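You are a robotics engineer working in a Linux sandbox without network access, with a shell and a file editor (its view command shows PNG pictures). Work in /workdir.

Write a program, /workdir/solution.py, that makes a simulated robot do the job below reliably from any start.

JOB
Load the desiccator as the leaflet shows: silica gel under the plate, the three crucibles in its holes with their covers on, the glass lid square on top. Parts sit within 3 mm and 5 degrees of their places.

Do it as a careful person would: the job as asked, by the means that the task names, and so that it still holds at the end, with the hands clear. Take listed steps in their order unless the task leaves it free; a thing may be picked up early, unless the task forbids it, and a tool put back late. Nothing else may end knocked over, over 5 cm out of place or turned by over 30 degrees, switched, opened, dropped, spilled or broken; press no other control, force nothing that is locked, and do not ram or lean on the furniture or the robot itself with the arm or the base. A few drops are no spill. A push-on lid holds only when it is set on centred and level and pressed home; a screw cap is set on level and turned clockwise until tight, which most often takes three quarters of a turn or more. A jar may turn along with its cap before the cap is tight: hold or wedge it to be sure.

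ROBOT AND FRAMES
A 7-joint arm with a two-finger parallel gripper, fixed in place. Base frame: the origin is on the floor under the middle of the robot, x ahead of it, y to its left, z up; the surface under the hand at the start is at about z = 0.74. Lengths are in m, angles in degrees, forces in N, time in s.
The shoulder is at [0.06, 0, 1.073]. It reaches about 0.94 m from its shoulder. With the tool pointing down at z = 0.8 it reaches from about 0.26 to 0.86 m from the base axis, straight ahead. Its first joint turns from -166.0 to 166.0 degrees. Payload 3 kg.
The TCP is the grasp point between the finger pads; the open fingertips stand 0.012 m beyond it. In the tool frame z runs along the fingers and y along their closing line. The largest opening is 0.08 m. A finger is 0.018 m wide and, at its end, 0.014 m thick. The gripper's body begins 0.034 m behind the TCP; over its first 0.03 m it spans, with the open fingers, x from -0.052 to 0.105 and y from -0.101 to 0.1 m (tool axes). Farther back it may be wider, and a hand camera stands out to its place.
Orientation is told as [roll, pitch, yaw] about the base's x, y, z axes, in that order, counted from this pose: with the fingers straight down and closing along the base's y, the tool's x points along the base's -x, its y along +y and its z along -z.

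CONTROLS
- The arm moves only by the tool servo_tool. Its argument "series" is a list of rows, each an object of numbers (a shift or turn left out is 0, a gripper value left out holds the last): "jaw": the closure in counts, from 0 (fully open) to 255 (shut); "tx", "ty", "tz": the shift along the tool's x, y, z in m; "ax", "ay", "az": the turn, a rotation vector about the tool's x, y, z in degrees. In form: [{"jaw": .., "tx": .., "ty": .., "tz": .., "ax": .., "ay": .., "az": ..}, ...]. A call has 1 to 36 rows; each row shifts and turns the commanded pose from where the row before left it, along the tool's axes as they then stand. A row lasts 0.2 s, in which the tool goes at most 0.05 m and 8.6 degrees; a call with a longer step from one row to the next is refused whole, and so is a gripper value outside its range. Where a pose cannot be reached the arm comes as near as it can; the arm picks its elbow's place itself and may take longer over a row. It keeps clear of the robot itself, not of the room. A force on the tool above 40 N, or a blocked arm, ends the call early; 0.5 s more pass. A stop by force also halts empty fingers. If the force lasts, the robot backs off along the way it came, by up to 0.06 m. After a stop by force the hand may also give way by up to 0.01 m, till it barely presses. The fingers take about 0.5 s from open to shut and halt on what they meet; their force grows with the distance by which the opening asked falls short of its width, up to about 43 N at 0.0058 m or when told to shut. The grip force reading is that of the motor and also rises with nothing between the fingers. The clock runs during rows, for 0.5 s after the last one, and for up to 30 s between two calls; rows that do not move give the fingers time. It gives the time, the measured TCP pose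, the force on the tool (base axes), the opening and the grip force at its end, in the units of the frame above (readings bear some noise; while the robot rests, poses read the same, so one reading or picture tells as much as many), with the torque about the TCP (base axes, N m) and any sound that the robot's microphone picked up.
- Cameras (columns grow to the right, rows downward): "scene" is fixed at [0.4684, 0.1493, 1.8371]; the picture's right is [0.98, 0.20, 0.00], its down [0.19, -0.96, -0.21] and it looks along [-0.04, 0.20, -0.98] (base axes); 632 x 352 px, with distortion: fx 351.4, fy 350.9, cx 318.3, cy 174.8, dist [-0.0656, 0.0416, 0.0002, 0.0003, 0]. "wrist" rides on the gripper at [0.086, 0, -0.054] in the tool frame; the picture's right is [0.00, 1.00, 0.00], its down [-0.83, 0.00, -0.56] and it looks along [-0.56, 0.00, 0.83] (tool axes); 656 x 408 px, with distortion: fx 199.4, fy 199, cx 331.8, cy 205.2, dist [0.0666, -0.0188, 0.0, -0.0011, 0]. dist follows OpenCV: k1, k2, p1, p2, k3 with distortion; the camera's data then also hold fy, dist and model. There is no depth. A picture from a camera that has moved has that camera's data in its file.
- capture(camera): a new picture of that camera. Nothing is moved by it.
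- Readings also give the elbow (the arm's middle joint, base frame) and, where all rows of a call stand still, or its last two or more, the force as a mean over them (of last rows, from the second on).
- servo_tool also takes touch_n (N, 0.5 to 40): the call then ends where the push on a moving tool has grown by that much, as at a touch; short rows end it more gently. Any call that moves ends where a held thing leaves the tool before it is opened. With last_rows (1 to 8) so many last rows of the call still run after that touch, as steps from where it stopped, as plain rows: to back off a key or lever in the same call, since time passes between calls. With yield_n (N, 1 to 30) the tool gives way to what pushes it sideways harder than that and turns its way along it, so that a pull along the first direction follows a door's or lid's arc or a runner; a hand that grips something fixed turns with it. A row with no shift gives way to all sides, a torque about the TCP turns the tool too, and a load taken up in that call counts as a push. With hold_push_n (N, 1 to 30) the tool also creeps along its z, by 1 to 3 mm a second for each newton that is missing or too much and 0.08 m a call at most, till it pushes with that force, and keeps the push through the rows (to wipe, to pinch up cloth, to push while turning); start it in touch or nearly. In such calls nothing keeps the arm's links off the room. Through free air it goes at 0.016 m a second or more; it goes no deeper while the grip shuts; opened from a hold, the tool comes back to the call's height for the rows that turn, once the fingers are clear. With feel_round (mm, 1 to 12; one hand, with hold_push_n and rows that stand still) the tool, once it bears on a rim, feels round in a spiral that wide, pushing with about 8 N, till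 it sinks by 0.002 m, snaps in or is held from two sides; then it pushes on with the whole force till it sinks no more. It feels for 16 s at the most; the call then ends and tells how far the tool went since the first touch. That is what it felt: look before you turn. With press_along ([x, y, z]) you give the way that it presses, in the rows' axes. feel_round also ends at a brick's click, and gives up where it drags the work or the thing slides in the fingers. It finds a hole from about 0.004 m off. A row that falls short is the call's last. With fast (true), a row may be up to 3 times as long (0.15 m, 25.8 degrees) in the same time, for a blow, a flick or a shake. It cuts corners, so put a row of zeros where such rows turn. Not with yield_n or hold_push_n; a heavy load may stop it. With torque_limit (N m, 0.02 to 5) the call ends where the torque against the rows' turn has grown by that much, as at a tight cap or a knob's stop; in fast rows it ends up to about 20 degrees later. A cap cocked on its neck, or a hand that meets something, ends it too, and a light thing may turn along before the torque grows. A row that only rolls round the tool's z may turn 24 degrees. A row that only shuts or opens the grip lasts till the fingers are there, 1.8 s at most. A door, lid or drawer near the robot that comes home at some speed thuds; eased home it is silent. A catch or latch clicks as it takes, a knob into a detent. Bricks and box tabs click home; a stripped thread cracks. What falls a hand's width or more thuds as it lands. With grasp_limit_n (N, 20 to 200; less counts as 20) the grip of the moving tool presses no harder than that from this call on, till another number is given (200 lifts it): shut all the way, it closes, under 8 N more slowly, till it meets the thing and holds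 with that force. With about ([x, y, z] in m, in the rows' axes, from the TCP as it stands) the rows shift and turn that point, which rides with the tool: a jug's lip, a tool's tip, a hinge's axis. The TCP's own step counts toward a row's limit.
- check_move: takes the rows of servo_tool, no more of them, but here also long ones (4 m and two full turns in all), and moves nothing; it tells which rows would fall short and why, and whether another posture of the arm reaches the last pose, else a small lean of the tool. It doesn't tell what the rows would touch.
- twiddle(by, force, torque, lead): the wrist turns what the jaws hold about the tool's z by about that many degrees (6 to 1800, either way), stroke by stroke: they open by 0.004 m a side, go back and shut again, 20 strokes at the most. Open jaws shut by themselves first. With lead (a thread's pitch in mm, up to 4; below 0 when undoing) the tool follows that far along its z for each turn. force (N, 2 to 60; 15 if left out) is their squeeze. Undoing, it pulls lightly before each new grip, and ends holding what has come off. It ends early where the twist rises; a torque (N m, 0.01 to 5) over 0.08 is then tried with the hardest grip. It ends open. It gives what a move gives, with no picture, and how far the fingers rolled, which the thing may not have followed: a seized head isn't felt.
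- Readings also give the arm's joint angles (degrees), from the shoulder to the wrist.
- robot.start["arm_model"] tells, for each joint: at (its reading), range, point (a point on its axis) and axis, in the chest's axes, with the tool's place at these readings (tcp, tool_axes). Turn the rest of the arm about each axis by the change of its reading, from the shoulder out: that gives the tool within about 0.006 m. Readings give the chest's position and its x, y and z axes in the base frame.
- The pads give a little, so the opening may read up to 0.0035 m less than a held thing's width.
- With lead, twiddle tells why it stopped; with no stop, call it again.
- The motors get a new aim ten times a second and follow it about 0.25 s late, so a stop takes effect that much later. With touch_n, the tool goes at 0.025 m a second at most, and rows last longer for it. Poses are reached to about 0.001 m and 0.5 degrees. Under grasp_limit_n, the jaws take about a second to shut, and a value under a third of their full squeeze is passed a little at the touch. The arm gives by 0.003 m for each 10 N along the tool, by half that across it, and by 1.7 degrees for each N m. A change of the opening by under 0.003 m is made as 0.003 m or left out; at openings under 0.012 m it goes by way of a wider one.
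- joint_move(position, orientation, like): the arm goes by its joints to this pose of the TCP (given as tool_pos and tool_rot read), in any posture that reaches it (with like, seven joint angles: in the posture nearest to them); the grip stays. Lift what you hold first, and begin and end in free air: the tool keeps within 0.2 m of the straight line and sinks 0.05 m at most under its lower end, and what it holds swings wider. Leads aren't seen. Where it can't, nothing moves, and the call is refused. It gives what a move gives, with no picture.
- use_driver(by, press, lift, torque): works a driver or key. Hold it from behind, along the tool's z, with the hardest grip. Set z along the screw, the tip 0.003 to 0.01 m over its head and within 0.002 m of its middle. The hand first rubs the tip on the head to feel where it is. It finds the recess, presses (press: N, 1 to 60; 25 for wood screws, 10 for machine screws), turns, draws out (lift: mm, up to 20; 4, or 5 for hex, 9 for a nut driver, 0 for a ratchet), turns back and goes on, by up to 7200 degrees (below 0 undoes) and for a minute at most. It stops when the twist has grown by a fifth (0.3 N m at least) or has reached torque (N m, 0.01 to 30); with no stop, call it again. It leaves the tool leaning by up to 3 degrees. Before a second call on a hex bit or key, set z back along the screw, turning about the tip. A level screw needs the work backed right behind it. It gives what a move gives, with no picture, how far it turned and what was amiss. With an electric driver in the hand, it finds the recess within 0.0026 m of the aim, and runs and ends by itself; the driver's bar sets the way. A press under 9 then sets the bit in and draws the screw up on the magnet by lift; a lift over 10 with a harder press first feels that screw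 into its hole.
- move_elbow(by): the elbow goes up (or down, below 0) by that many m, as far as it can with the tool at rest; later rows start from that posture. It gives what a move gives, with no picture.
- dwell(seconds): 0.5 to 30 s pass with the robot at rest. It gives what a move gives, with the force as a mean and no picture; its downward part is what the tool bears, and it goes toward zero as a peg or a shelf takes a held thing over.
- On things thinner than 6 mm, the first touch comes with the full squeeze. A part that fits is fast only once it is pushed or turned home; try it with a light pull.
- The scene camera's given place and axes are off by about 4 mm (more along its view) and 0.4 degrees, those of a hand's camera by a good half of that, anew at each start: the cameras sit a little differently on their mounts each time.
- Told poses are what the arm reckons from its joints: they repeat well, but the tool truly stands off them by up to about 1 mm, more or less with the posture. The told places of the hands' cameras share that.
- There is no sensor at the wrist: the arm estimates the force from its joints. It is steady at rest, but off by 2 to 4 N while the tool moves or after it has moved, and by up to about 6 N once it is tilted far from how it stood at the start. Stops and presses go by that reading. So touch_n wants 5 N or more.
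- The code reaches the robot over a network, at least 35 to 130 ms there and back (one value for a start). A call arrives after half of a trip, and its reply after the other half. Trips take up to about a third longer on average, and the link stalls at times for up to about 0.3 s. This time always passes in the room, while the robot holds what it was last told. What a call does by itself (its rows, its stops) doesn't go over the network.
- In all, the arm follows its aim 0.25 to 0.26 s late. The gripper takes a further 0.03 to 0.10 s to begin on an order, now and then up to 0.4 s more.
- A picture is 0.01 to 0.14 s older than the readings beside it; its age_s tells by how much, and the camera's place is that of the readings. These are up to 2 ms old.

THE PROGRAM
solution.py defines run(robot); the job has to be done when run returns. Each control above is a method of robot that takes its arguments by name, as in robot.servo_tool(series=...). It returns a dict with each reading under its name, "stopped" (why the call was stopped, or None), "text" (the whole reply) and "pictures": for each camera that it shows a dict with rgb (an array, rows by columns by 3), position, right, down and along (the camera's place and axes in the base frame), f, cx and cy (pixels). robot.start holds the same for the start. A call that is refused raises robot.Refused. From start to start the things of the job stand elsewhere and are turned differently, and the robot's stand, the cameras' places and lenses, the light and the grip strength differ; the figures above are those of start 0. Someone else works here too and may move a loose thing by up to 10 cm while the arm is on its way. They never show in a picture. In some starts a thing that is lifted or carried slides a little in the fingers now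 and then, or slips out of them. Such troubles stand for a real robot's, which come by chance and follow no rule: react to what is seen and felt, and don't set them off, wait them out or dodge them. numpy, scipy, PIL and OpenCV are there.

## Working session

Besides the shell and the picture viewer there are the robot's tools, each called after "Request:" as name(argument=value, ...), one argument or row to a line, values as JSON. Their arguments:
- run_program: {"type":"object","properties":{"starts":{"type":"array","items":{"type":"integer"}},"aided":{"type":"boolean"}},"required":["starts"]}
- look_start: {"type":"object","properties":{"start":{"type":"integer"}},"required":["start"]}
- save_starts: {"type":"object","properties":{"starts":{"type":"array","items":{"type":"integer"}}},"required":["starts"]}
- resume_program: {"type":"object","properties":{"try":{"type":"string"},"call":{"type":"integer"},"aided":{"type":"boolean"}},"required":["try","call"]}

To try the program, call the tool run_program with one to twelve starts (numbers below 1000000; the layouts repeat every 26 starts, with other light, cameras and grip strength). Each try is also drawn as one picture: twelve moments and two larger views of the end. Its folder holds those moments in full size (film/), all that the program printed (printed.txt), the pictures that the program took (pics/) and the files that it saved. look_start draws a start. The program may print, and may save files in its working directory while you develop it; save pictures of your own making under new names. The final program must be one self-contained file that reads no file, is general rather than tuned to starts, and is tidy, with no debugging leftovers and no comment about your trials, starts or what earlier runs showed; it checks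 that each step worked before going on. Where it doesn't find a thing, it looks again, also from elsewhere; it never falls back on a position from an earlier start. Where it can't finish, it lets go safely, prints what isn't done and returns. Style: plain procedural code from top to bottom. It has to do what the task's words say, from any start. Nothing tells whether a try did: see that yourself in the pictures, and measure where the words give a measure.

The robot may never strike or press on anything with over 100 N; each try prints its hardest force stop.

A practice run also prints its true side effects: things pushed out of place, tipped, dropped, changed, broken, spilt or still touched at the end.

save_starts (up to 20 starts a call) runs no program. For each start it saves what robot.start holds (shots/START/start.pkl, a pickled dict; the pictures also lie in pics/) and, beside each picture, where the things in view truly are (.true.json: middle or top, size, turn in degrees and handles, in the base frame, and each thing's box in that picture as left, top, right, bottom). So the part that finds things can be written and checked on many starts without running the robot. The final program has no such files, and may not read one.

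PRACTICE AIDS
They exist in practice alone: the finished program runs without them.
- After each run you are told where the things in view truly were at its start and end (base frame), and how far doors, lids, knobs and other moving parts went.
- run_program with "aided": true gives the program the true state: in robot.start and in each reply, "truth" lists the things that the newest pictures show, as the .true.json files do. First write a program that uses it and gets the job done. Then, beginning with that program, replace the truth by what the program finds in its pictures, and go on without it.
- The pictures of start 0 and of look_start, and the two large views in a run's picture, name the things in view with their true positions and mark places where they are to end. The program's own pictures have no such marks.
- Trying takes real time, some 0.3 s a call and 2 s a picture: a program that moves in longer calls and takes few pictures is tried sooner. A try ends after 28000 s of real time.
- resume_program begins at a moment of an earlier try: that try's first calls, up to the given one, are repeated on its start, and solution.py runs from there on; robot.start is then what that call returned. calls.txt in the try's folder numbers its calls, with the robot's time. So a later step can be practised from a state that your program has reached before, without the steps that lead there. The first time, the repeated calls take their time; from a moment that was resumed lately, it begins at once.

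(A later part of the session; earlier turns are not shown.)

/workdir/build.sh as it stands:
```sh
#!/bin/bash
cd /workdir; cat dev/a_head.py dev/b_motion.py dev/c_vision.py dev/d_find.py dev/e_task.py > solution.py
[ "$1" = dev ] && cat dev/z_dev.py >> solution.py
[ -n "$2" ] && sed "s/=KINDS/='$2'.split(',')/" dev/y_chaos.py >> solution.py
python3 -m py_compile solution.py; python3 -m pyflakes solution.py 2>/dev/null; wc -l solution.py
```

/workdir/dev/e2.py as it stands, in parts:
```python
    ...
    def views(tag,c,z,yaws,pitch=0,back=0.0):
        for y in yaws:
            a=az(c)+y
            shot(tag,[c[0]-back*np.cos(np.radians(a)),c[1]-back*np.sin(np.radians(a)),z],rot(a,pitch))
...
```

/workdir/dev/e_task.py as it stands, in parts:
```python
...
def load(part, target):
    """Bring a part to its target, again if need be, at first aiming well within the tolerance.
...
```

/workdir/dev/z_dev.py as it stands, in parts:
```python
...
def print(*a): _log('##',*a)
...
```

Request:
run_program(
  starts=[146,151,152,153,131],
  aided=true,
)

```text
start 146: the program ran to its end; ended at 407 s after 266 calls; force stops 0; side effects: none; picture: runs/051_start146/film.png
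truly, at the start (base frame, m): desiccator bowl middle [0.539, 0.343, 0.783], turned -48.0 degrees; silica gel can middle [0.898, 0.015, 0.755], turned -40.0 degrees; porcelain plate middle [0.322, 0.464, 0.77], turned -28.0 degrees; crucible middle [0.725, 0.274, 0.764], turned -45.0 degrees; crucible cover middle [0.609, 0.155, 0.751], turned 81.0 degrees; crucible middle [0.776, 0.223, 0.764], turned -45.0 degrees; crucible cover middle [0.717, 0.164, 0.755], turned -45.0 degrees; crucible middle [0.827, 0.173, 0.764], turned -45.0 degrees; crucible cover middle [0.769, 0.112, 0.755], turned -45.0 degrees; desiccator lid middle [0.466, 0.593, 0.783], turned -48.0 degrees
truly, at the end (base frame, m): desiccator bowl middle [0.539, 0.343, 0.783], turned -48.0 degrees; porcelain plate middle [0.54, 0.342, 0.812], turned -53.0 degrees; crucible cover middle [0.571, 0.366, 0.819], turned 101.0 degrees; crucible cover middle [0.545, 0.304, 0.819], turned -19.0 degrees; crucible cover middle [0.504, 0.358, 0.819], turned -15.0 degrees; desiccator lid middle [0.54, 0.344, 0.865], turned -68.0 degrees; desiccator tray middle [0.401, 0.534, 0.745], turned -48.0 degrees; crucible tray middle [0.771, 0.17, 0.745], turned -45.0 degrees
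cru 39.4/1 cru 39.5/1 cru 37.7/1 cov 39.4/1 cov 39.5/1 cov 38.1/1 lid 1.4/0 pla 1.4/0 can 1.0/0
cpu 45 pics 82 pick_up:10 set_upright:1 find_again:1 hunt:1 ['The desiccator is loaded.']

start 151: the program ran to its end; ended at 403 s after 248 calls; force stops 0; side effects: none; picture: runs/051_start151/film.png
truly, at the start (base frame, m): desiccator bowl middle [0.58, 0.487, 0.783], turned -48.0 degrees; silica gel can middle [0.918, 0.086, 0.755], turned -164.0 degrees; porcelain plate middle [0.332, 0.544, 0.77], turned -23.0 degrees; crucible middle [0.725, 0.345, 0.764], turned -45.0 degrees; crucible cover middle [0.638, 0.208, 0.753], turned -15.0 degrees; crucible middle [0.776, 0.294, 0.764], turned -45.0 degrees; crucible cover middle [0.717, 0.235, 0.755], turned -45.0 degrees; crucible middle [0.827, 0.243, 0.764], turned -45.0 degrees; crucible cover middle [0.769, 0.182, 0.755], turned -45.0 degrees; desiccator lid middle [0.464, 0.686, 0.783], turned -43.0 degrees
truly, at the end (base frame, m): desiccator bowl middle [0.58, 0.485, 0.783], turned -49.0 degrees; porcelain plate middle [0.58, 0.483, 0.812], turned -43.0 degrees; crucible middle [0.591, 0.445, 0.794], turned 50.0 degrees; crucible cover middle [0.606, 0.51, 0.819], turned -14.0 degrees; crucible middle [0.542, 0.492, 0.794], turned -75.0 degrees; crucible cover middle [0.591, 0.445, 0.819], turned -13.0 degrees; crucible cover middle [0.543, 0.492, 0.819], turned -13.0 degrees; desiccator lid middle [0.58, 0.484, 0.865], turned -59.0 degrees; desiccator tray middle [0.404, 0.622, 0.745], turned -43.0 degrees
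cru 41.5/1 cru 38.6/1 cru 36.8/1 cov 36.1/1 cov 41.5/1 cov 37.7/1 lid 1.0/0 pla 2.0/0 can 2.0/0
cpu 42 pics 76 pick_up:10 find_again:2 hunt:2 ['The desiccator is loaded.']

start 152: the program ran to its end; ended at 391 s after 241 calls; force stops 0; side effects: none; picture: runs/051_start152/film.png
truly, at the start (base frame, m): desiccator bowl middle [0.564, 0.5, 0.783], turned -47.0 degrees; silica gel can middle [0.918, 0.161, 0.755], turned 171.0 degrees; porcelain plate middle [0.306, 0.57, 0.77], turned -25.0 degrees; crucible middle [0.69, 0.38, 0.764], turned -45.0 degrees; crucible cover middle [0.629, 0.322, 0.755], turned -45.0 degrees; crucible middle [0.741, 0.33, 0.764], turned -45.0 degrees; crucible cover middle [0.682, 0.27, 0.755], turned -45.0 degrees; crucible middle [0.792, 0.279, 0.764], turned -45.0 degrees; crucible cover middle [0.734, 0.218, 0.755], turned -45.0 degrees; desiccator lid middle [0.444, 0.707, 0.783], turned -45.0 degrees
truly, at the end (base frame, m): desiccator bowl middle [0.564, 0.5, 0.783], turned -47.0 degrees; porcelain plate middle [0.565, 0.5, 0.812], turned -47.0 degrees; crucible middle [0.594, 0.527, 0.794], turned -2.0 degrees; crucible cover middle [0.595, 0.527, 0.819], turned -59.0 degrees; crucible middle [0.528, 0.512, 0.794], turned -75.0 degrees; crucible cover middle [0.53, 0.512, 0.819], turned -36.0 degrees; crucible middle [0.574, 0.462, 0.794], turned 44.0 degrees; crucible cover middle [0.575, 0.463, 0.819], turned -18.0 degrees; desiccator lid middle [0.564, 0.5, 0.865], turned -62.0 degrees; desiccator tray middle [0.381, 0.644, 0.745], turned -45.0 degrees
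cru 37.9/2 cru 39.3/1 cru 40.4/0 cov 41.1/0 cov 36.1/2 cov 38.6/1 lid 0.0/0 pla 1.0/0 can 0.0/0
cpu 39 pics 74 pick_up:10 find_again:1 hunt:1 ['The desiccator is loaded.']

start 153: the program ran to its end; ended at 385 s after 245 calls; force stops 0; side effects: none; picture: runs/051_start153/film.png
truly, at the start (base frame, m): desiccator bowl middle [0.528, 0.324, 0.783], turned -50.0 degrees; silica gel can middle [0.938, -0.006, 0.755], turned 117.0 degrees; porcelain plate middle [0.299, 0.409, 0.77], turned -20.0 degrees; crucible middle [0.725, 0.204, 0.764], turned -45.0 degrees; crucible cover middle [0.605, 0.085, 0.751], turned -164.0 degrees; crucible middle [0.776, 0.153, 0.764], turned -45.0 degrees; crucible cover middle [0.717, 0.093, 0.755], turned -45.0 degrees; crucible middle [0.827, 0.102, 0.764], turned -45.0 degrees; crucible cover middle [0.769, 0.041, 0.755], turned -45.0 degrees; desiccator lid middle [0.424, 0.558, 0.783], turned -40.0 degrees; desiccator tray middle [0.367, 0.491, 0.745], turned -40.0 degrees
truly, at the end (base frame, m): desiccator bowl middle [0.528, 0.324, 0.783], turned -50.0 degrees; porcelain plate middle [0.53, 0.324, 0.812], turned -46.0 degrees; crucible middle [0.558, 0.351, 0.794], turned -12.0 degrees; crucible cover middle [0.559, 0.351, 0.819], turned -138.0 degrees; crucible cover middle [0.541, 0.286, 0.819], turned -30.0 degrees; crucible middle [0.493, 0.334, 0.794], turned -68.0 degrees; crucible cover middle [0.494, 0.335, 0.819], turned -10.0 degrees; desiccator lid middle [0.53, 0.324, 0.865], turned -62.0 degrees; desiccator tray middle [0.367, 0.491, 0.745], turned -40.0 degrees
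truly, parts that move: card tray right inner wall turns from 90 (shut) to 0 (open) degrees: 0 at the start, 0 to 0 on the way, 0 at the end
cru 39.8/0 cru 40.4/0 cru 36.4/1 cov 41.1/0 cov 40.2/0 cov 35.7/1 lid 2.0/0 pla 2.0/0 can 2.0/0
cpu 41 pics 76 pick_up:10 find_again:1 hunt:1 ['The desiccator is loaded.']

start 131: the program ran to its end; ended at 469 s after 290 calls; force stops 0; side effects: none; picture: runs/051_start131/film.png
truly, at the start (base frame, m): desiccator bowl middle [0.503, 0.501, 0.783], turned -32.0 degrees; silica gel can middle [0.885, 0.156, 0.755], turned -30.0 degrees; porcelain plate middle [0.227, 0.577, 0.77], turned -15.0 degrees; crucible middle [0.655, 0.345, 0.764], turned -45.0 degrees; crucible cover middle [0.518, 0.247, 0.751], turned -119.0 degrees; crucible middle [0.706, 0.294, 0.764], turned -45.0 degrees; crucible cover middle [0.646, 0.235, 0.755], turned -45.0 degrees; crucible middle [0.757, 0.243, 0.764], turned -45.0 degrees; crucible cover middle [0.699, 0.182, 0.755], turned -45.0 degrees; desiccator lid middle [0.338, 0.736, 0.783], turned -35.0 degrees
truly, at the end (base frame, m): desiccator bowl middle [0.503, 0.501, 0.783], turned -32.0 degrees; porcelain plate middle [0.504, 0.5, 0.812], turned -40.0 degrees; crucible cover middle [0.529, 0.53, 0.819], turned -98.0 degrees; crucible middle [0.517, 0.464, 0.794], turned 52.0 degrees; crucible cover middle [0.518, 0.464, 0.819], turned -21.0 degrees; crucible middle [0.465, 0.507, 0.794], turned -79.0 degrees; crucible cover middle [0.466, 0.507, 0.819], turned -9.0 degrees; desiccator lid middle [0.503, 0.501, 0.865], turned -56.0 degrees; desiccator tray middle [0.287, 0.664, 0.745], turned -35.0 degrees
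cru 38.3/0 cru 39.6/1 cru 38.5/1 cov 38.9/0 cov 39.9/1 cov 37.5/1 lid 0.0/0 pla 1.4/0 can 1.0/0
cpu 42 pics 88 pick_up:10 set_upright:2 find_again:1 hunt:1 ['The desiccator is loaded.']
```

```bash
cd /workdir; for f in runs/051*/log.txt; do echo $f; grep -A9 -E "> lower .*\(None" $f | grep -E "lower|move" | cut -c1-170; done; ./build.sh dev crucible
```

```text
runs/051_start131/log.txt
  > lower <can [488.4, 357.8, 855.0] 0 err[0, 0, 0] t0> (None [0.4895, 0.3592, 0.74]) 195 -15
   move [0.4899, 0.3596, 0.7642] at [0.4905, 0.3599, 0.7743] stopped in row 25: the force on the tool changed by as much  [0.4, 1.0, 0.7] 0.0551
  < lower True t=114
runs/051_start146/log.txt
  > lower <can [529.6, 182.4, 855.4] 0 err[0, -1, -1] t0> (None [0.5287, 0.1823, 0.74]) 22.5 15
   move [0.5282, 0.1818, 0.7645] at [0.527, 0.1819, 0.774] stopped in row 24: the force on the tool changed by as much  [-2.8, 1.7, 0.7] 0.0551
  < lower True t=102
runs/051_start151/log.txt
  > lower <can [524.9, 278.8, 852.2] 0 err[2, 0, 0] t0> (None [0.5238, 0.2786, 0.74]) 180 -25
   move [0.5246, 0.2791, 0.7691] at [0.5241, 0.2797, 0.7787] stopped in row 23: the force on the tool changed by as much  [-1.5, -0.5, 0.4] 0.0544
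  < lower True t=110
runs/051_start152/log.txt
  > lower <can [505.3, 371.0, 854.9] 0 err[0, 2, -1] t0> (None [0.5051, 0.3708, 0.74]) -105 -35
   move [0.5049, 0.3714, 0.7641] at [0.5055, 0.3715, 0.7731] stopped in row 25: the force on the tool changed by as much  [1.9, -1.0, 1.5] 0.0552
  < lower True t=116
runs/051_start153/log.txt
  > lower <can [524.5, 148.4, 853.0] 3 err[0, 0, -1] t1> (None [0.525, 0.1478, 0.74]) 97.5 -30
   move [0.5237, 0.1487, 0.7645] at [0.525, 0.1471, 0.7738] stopped in row 25: the force on the tool changed by as much  [2.3, -0.8, 3.2] 0.055
  < lower True t=109
1757 solution.py
```

```bash
cd /workdir; python3 - <<'E'
import pickle
D=pickle.load(open('runs/051_start151/views.pkl','rb')); p=None
for i,o in enumerate(D):
    b=[x['centre'] for x in o['truth'] if x['name'].endswith('bowl')]
    if b and b[0]!=p: print(i,o['r']['t'],b[0]); p=b[0]
E
grep -nE "##|SOUND|hunt" runs/051_start151/log.txt | cut -c1-120 | grep -v "sits within"
```

```text
0 2.8 [0.58, 0.487, 0.783]
40 207.4 [0.58, 0.485, 0.783]
108:   > hunt can [0.5234, 0.2793, 0.7396] [9]
112:   < hunt <can [522.5, 277.4, 742.1] 0 err[1, -1, 2] t0> t=119
121: ## The can is not where it was.
124:   > hunt can [0.5225, 0.2774, 0.7421] [9]
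128:   < hunt <can [565.1, 242.6, 743.0] 0 err[0, 0, 3] t0> t=126
474:## The desiccator is loaded.
```

Request:
run_program(
  starts=[160,162,164,166],
  aided=true,
)

```text
start 160: the program ran to its end; ended at 681 s after 259 calls; force stops 0; side effects: none; picture: runs/052_start160/film.png
truly, at the start (base frame, m): desiccator bowl middle [0.474, 0.411, 0.783], turned -38.0 degrees; silica gel can middle [0.878, 0.115, 0.755], turned -17.0 degrees; porcelain plate middle [0.221, 0.485, 0.77], turned -25.0 degrees; crucible middle [0.619, 0.31, 0.764], turned -45.0 degrees; crucible cover middle [0.539, 0.24, 0.755], turned 64.0 degrees; crucible middle [0.67, 0.259, 0.764], turned -45.0 degrees; crucible cover middle [0.611, 0.199, 0.755], turned -45.0 degrees; crucible middle [0.721, 0.208, 0.764], turned -45.0 degrees; crucible cover middle [0.663, 0.147, 0.755], turned -45.0 degrees; desiccator lid middle [0.358, 0.623, 0.783], turned -45.0 degrees; crucible tray middle [0.665, 0.205, 0.745], turned -45.0 degrees
truly, at the end (base frame, m): desiccator bowl middle [0.474, 0.411, 0.783], turned -38.0 degrees; silica gel can middle [0.474, 0.411, 0.761], turned 20.0 degrees; porcelain plate middle [0.474, 0.411, 0.812], turned -52.0 degrees; crucible middle [0.504, 0.436, 0.794], turned -15.0 degrees; crucible cover middle [0.539, 0.24, 0.755], turned 64.0 degrees; crucible middle [0.537, 0.351, 0.761], turned -79.0 degrees; crucible cover middle [0.611, 0.199, 0.755], turned -45.0 degrees; crucible middle [0.721, 0.208, 0.764], turned -45.0 degrees; crucible cover middle [0.663, 0.147, 0.755], turned -45.0 degrees; desiccator lid middle [0.358, 0.623, 0.783], turned -45.0 degrees
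cru 39.1/1 cru 87.0/51 cru 319.7/0 cov 182.9/0 cov 252.4/0 cov 324.7/0 lid 241.7/0 pla 0.0/0 can 0.0/0
cpu 235 pics 101 pick_up:5 slide_can:1 find_again:2 hunt:9 let_go:2 ['Not done: a crucible is not in its hole; the steps after that are left.']

start 162: the program ran to its end; ended at 508 s after 326 calls; force stops 0; side effects: none; picture: runs/052_start162/film.png
truly, at the start (base frame, m): desiccator bowl middle [0.484, 0.503, 0.783], turned -48.0 degrees; silica gel can middle [0.727, 0.185, 0.759], turned -49.0 degrees; porcelain plate middle [0.196, 0.582, 0.77], turned -25.0 degrees; crucible middle [0.621, 0.371, 0.764], turned -49.0 degrees; crucible cover middle [0.556, 0.318, 0.755], turned -49.0 degrees; crucible middle [0.668, 0.317, 0.764], turned -49.0 degrees; crucible cover middle [0.605, 0.262, 0.755], turned -49.0 degrees; crucible middle [0.715, 0.263, 0.764], turned -49.0 degrees; crucible cover middle [0.653, 0.206, 0.755], turned -49.0 degrees; desiccator lid middle [0.333, 0.72, 0.783], turned -45.0 degrees
truly, at the end (base frame, m): desiccator bowl middle [0.484, 0.503, 0.783], turned -48.0 degrees; porcelain plate middle [0.486, 0.504, 0.812], turned -51.0 degrees; crucible cover middle [0.517, 0.53, 0.819], turned -55.0 degrees; crucible middle [0.449, 0.518, 0.794], turned -83.0 degrees; crucible cover middle [0.45, 0.519, 0.819], turned -37.0 degrees; crucible middle [0.492, 0.466, 0.794], turned 29.0 degrees; crucible cover middle [0.492, 0.466, 0.819], turned -21.0 degrees; desiccator lid middle [0.484, 0.504, 0.865], turned -64.0 degrees; desiccator tray middle [0.271, 0.657, 0.745], turned -45.0 degrees; crucible tray middle [0.659, 0.264, 0.745], turned -49.0 degrees
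cru 38.1/1 cru 37.9/0 cru 41.2/1 cov 42.6/1 cov 37.6/1 cov 37.9/0 lid 1.0/0 pla 2.2/0 can 1.4/0
cpu 58 pics 98 pick_up:12 set_upright:1 slide_can:1 find_again:4 hunt:4 let_go:3 right_fallen:1 ['The desiccator is loaded.']

start 164: the program ran to its end; ended at 1259 s after 390 calls; force stops 0; side effects: none; picture: runs/052_start164/film.png
truly, at the start (base frame, m): desiccator bowl middle [0.575, 0.575, 0.783], turned -59.0 degrees; silica gel can middle [0.91, 0.244, 0.755], turned -96.0 degrees; porcelain plate middle [0.289, 0.663, 0.77], turned -28.0 degrees; crucible middle [0.69, 0.451, 0.764], turned -45.0 degrees; crucible cover middle [0.606, 0.363, 0.755], turned 102.0 degrees; crucible middle [0.741, 0.4, 0.764], turned -45.0 degrees; crucible cover middle [0.682, 0.341, 0.755], turned -45.0 degrees; crucible middle [0.792, 0.349, 0.764], turned -45.0 degrees; crucible cover middle [0.734, 0.288, 0.755], turned -45.0 degrees; desiccator lid middle [0.432, 0.794, 0.783], turned -48.0 degrees
truly, at the end (base frame, m): desiccator bowl middle [0.575, 0.575, 0.783], turned -59.0 degrees; silica gel can middle [0.575, 0.574, 0.761], turned 11.0 degrees; porcelain plate middle [0.575, 0.576, 0.812], turned -51.0 degrees; crucible middle [0.69, 0.451, 0.764], turned -45.0 degrees; crucible cover middle [0.606, 0.363, 0.755], turned 102.0 degrees; crucible middle [0.603, 0.605, 0.804], turned 30.0 degrees; crucible cover middle [0.682, 0.341, 0.755], turned -45.0 degrees; crucible middle [0.843, 0.463, 0.76], turned -180.0 degrees; crucible cover middle [0.734, 0.288, 0.755], turned -45.0 degrees; desiccator lid middle [0.432, 0.794, 0.783], turned -48.0 degrees
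cru 169.1/0 cru 41.0/44 cru 290.5/180 cov 214.3/0 cov 257.3/0 cov 328.1/0 lid 261.6/0 pla 1.0/0 can 1.0/0
cpu 481 pics 164 pick_up:5 find_again:3 hunt:18 let_go:2 ['Not done: a crucible is not in its hole; the steps after that are left.']

start 166: the program ran to its end; ended at 236 s after 110 calls; force stops 0; side effects: none; picture: runs/052_start166/film.png
truly, at the start (base frame, m): desiccator bowl middle [0.614, 0.349, 0.783], turned -48.0 degrees; silica gel can middle [0.869, -0.064, 0.755], turned -75.0 degrees; porcelain plate middle [0.348, 0.423, 0.77], turned -26.0 degrees; crucible middle [0.767, 0.221, 0.764], turned -48.0 degrees; crucible cover middle [0.669, 0.147, 0.755], turned 69.0 degrees; crucible middle [0.815, 0.168, 0.764], turned -48.0 degrees; crucible cover middle [0.753, 0.112, 0.755], turned -48.0 degrees; crucible middle [0.863, 0.114, 0.764], turned -48.0 degrees; crucible cover middle [0.802, 0.056, 0.755], turned -48.0 degrees; desiccator lid middle [0.486, 0.559, 0.783], turned -46.0 degrees
truly, at the end (base frame, m): desiccator bowl middle [0.614, 0.349, 0.783], turned -48.0 degrees; silica gel can middle [0.613, 0.349, 0.761], turned -38.0 degrees; porcelain plate middle [0.613, 0.35, 0.812], turned -49.0 degrees; crucible middle [0.767, 0.221, 0.764], turned -48.0 degrees; crucible cover middle [0.669, 0.147, 0.755], turned 69.0 degrees; crucible middle [0.815, 0.168, 0.764], turned -48.0 degrees; crucible cover middle [0.753, 0.112, 0.755], turned -48.0 degrees; crucible middle [0.667, 0.337, 0.812], turned -8.0 degrees; crucible cover middle [0.802, 0.056, 0.755], turned -48.0 degrees; desiccator lid middle [0.486, 0.559, 0.783], turned -46.0 degrees; desiccator tray middle [0.423, 0.497, 0.745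], turned -46.0 degrees; crucible tray middle [0.806, 0.114, 0.745], turned -48.0 degrees
cru 404.2/0 cru 199.5/0 cru 270.5/0 cru 54.3/0 cov 209.4/0 cov 274.8/0 cov 348.1/0 lid 245.9/0 pla 1.4/0 can 1.0/0
cpu 56 pics 40 pick_up:3 find_again:2 hunt:2 let_go:1 ['Not done: a crucible is not in its hole; the steps after that are left.']
```

```bash
cd /workdir; cat dev/slips.py; echo; ls runs | cut -c1-3 | uniq -c | awk '{printf "%s:%s ",$2,$1}'; echo; n=0; for f in runs/*/log.txt; do d=$(dirname $f); grep -q CHAOS $d/solution.py && continue; grep -q "def restore\|go on from the end\|043_start133" $d/solution.py && continue; grep -q "load <lid" $f || continue; n=$((n+1)); grep -E "left the fingers|< pick_up False|> let_go" $f | sed -E 's/ +//; s/ err.*//' | tr '\n' ';' | sed "s|^|$d |; s/$/\n/" | grep -E "let_go" | cut -c1-210; done; echo $n
```

```text
import sys,re,glob
for f in sorted(sum([glob.glob('/workdir/runs/%s*/log.txt'%a) for a in sys.argv[1:]],[])):
    L=open(f).read().split('\n'); cur=None; stack=''; out=[]
    for i,l in enumerate(L):
        m=re.match(r'\s*> load <(\w+)',l)
        if m: cur=m.group(1)
        m=re.match(r'\s*> (pick_up|put_down|lower|set_upright|slide_can)',l)
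        if m: stack=m.group(1)
        m=re.match(r'\s*< (pick_up|put_down) False',l)
        if m:
            why='slip' if any('held thing left' in x for x in L[i-5:i]) else 'other'
            nxt=[x for x in L[i:i+60] if re.match(r'\s*< (find |retrieve)',x)]
            t=re.search(r'> ?|\] (\d+) err.* t(\d+)',nxt[0]) if nxt else None
            t=re.search(r' t(\d+)>',nxt[0]) if nxt else None
            out.append('%s:%s@%s%s'%(cur,why,stack,'/t'+t.group(1) if t else ''))
    if out: print(f.split('/')[-2],' '.join(out))

003:1 004:1 005:1 006:1 007:1 008:10 009:1 010:2 011:2 012:1 013:2 014:2 015:4 016:2 017:1 018:2 019:2 020:3 021:3 022:8 023:8 024:6 025:3 026:1 027:1 028:1 029:1 030:6 031:6 032:6 033:6 034:4 035:12 036:1 037:12 038:4 039:12 040:1 041:1 042:12 043:1 044:1 045:1 046:1 047:1 048:12 049:12 050:1 051:5 052:4 
runs/022_start13 < pick_up False t=236;> let_go <crucible [827.2, 171.4, 774.2] 0;
runs/022_start4 < pick_up False t=343;> let_go <lid [358.1, 623.1, 773.4] 0;
runs/022_start6 < pick_up False t=91;> let_go <can [725.2, 184.1, 775.9] 0;
runs/023_start25 < pick_up False t=370;> let_go <lid [346.6, 654.4, 774.9] 0;
runs/035_start15 < pick_up False t=141;> let_go <crucible [688.6, 309.7, 774.6] 0;< pick_up False t=191;> let_go <crucible [739.2, 258.5, 774.7] 0;
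runs/035_start19 < pick_up False t=120;> let_go <plate [218.7, 575.6, 774.5] 0;
runs/048_start141 ## The plate has left the fingers.;< pick_up False t=115;> let_go <plate [610.4, 197.6, 774.6] 0;
runs/048_start143 ## The lid has left the fingers.;> let_go <lid [434.1, 622.5, 854.7] 0;
runs/050_start152 ## The crucible has left the fingers.;> let_go <crucible [740.2, 330.2, 854.6] 0;
53
```

```bash
cd /workdir; ls; cat build.sh; ls dev dev_bak3; ./build.sh; wc -l solution.py; awk 'length>120' solution.py | head; grep -n -i "debug\|truth\|chaos\|open(" solution.py | head
```

```text
__pycache__
build.sh
dev
dev_bak1
dev_bak2
dev_bak3
lg.sh
pics
res.sh
runs
shots
solution.py
start0
view
#!/bin/bash
cd /workdir; cat dev/a_head.py dev/b_motion.py dev/c_vision.py dev/d_find.py dev/e_task.py > solution.py
[ "$1" = dev ] && cat dev/z_dev.py >> solution.py
[ -n "$2" ] && sed "s/=KINDS/='$2'.split(',')/" dev/y_chaos.py >> solution.py
python3 -m py_compile solution.py; python3 -m pyflakes solution.py 2>/dev/null; wc -l solution.py
dev:
a_head.py
aid1.py
b_motion.py
c_vision.py
cal0.npy
cals.pkl
ch.sh
d_find.py
e1.py
e2.py
e3.py
e4.py
e_task.py
ed.py
last.sh
lib.py
m1.py
m2.py
mot.py
moved.py
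odd.txt
sheet.py
sl.sh
slips.py
t_133.py
t_bias.py
t_bo.py
t_bw.py
t_cal.py
t_conf.py
t_dest.py
t_dim.py
t_drift.py
t_e.py
t_f.py
t_far.py
t_fs.py
t_fs2.py
t_fs3.py
t_g.py
t_hc.py
t_hc2.py
t_hc3.py
t_held.py
t_j.py
t_k.py
t_lid.py
t_lid2.py
t_lie.py
t_lie2.py
t_loc.py
t_me.py
t_me2.py
t_odd.py
t_p.py
t_plan.py
t_set.py
t_sh.py
t_sh2.py
t_sur.py
t_tilt.py
t_two.py
t_z.py
tl.sh
v.py
v2.py
vis0.py
w_resume.py
x_133.py
x_drop.py
x_rep.py
x_seat.py
x_slip.py
y_chaos.py
z_dev.py

dev_bak3:
a_head.py
aid1.py
b_motion.py
c_vision.py
cal0.npy
cals.pkl
ch.sh
d_find.py
e1.py
e2.py
e3.py
e4.py
e_task.py
ed.py
last.sh
lib.py
m1.py
m2.py
mot.py
moved.py
odd.txt
sheet.py
slips.py
solution_final1.py
solution_final2.py
solution_final3.py
solution_final4.py
t_bias.py
t_bo.py
t_cal.py
t_conf.py
t_dest.py
t_dim.py
t_drift.py
t_e.py
t_f.py
t_far.py
t_g.py
t_hc.py
t_held.py
t_j.py
t_k.py
t_lid.py
t_lid2.py
t_lie.py
t_lie2.py
t_loc.py
t_odd.py
t_p.py
t_set.py
t_sh.py
t_sh2.py
t_sur.py
t_tilt.py
t_two.py
t_z.py
tl.sh
v.py
v2.py
vis0.py
w_resume.py
x_drop.py
x_rep.py
x_seat.py
x_slip.py
y_chaos.py
z_dev.py
1673 solution.py
1673 solution.py
```

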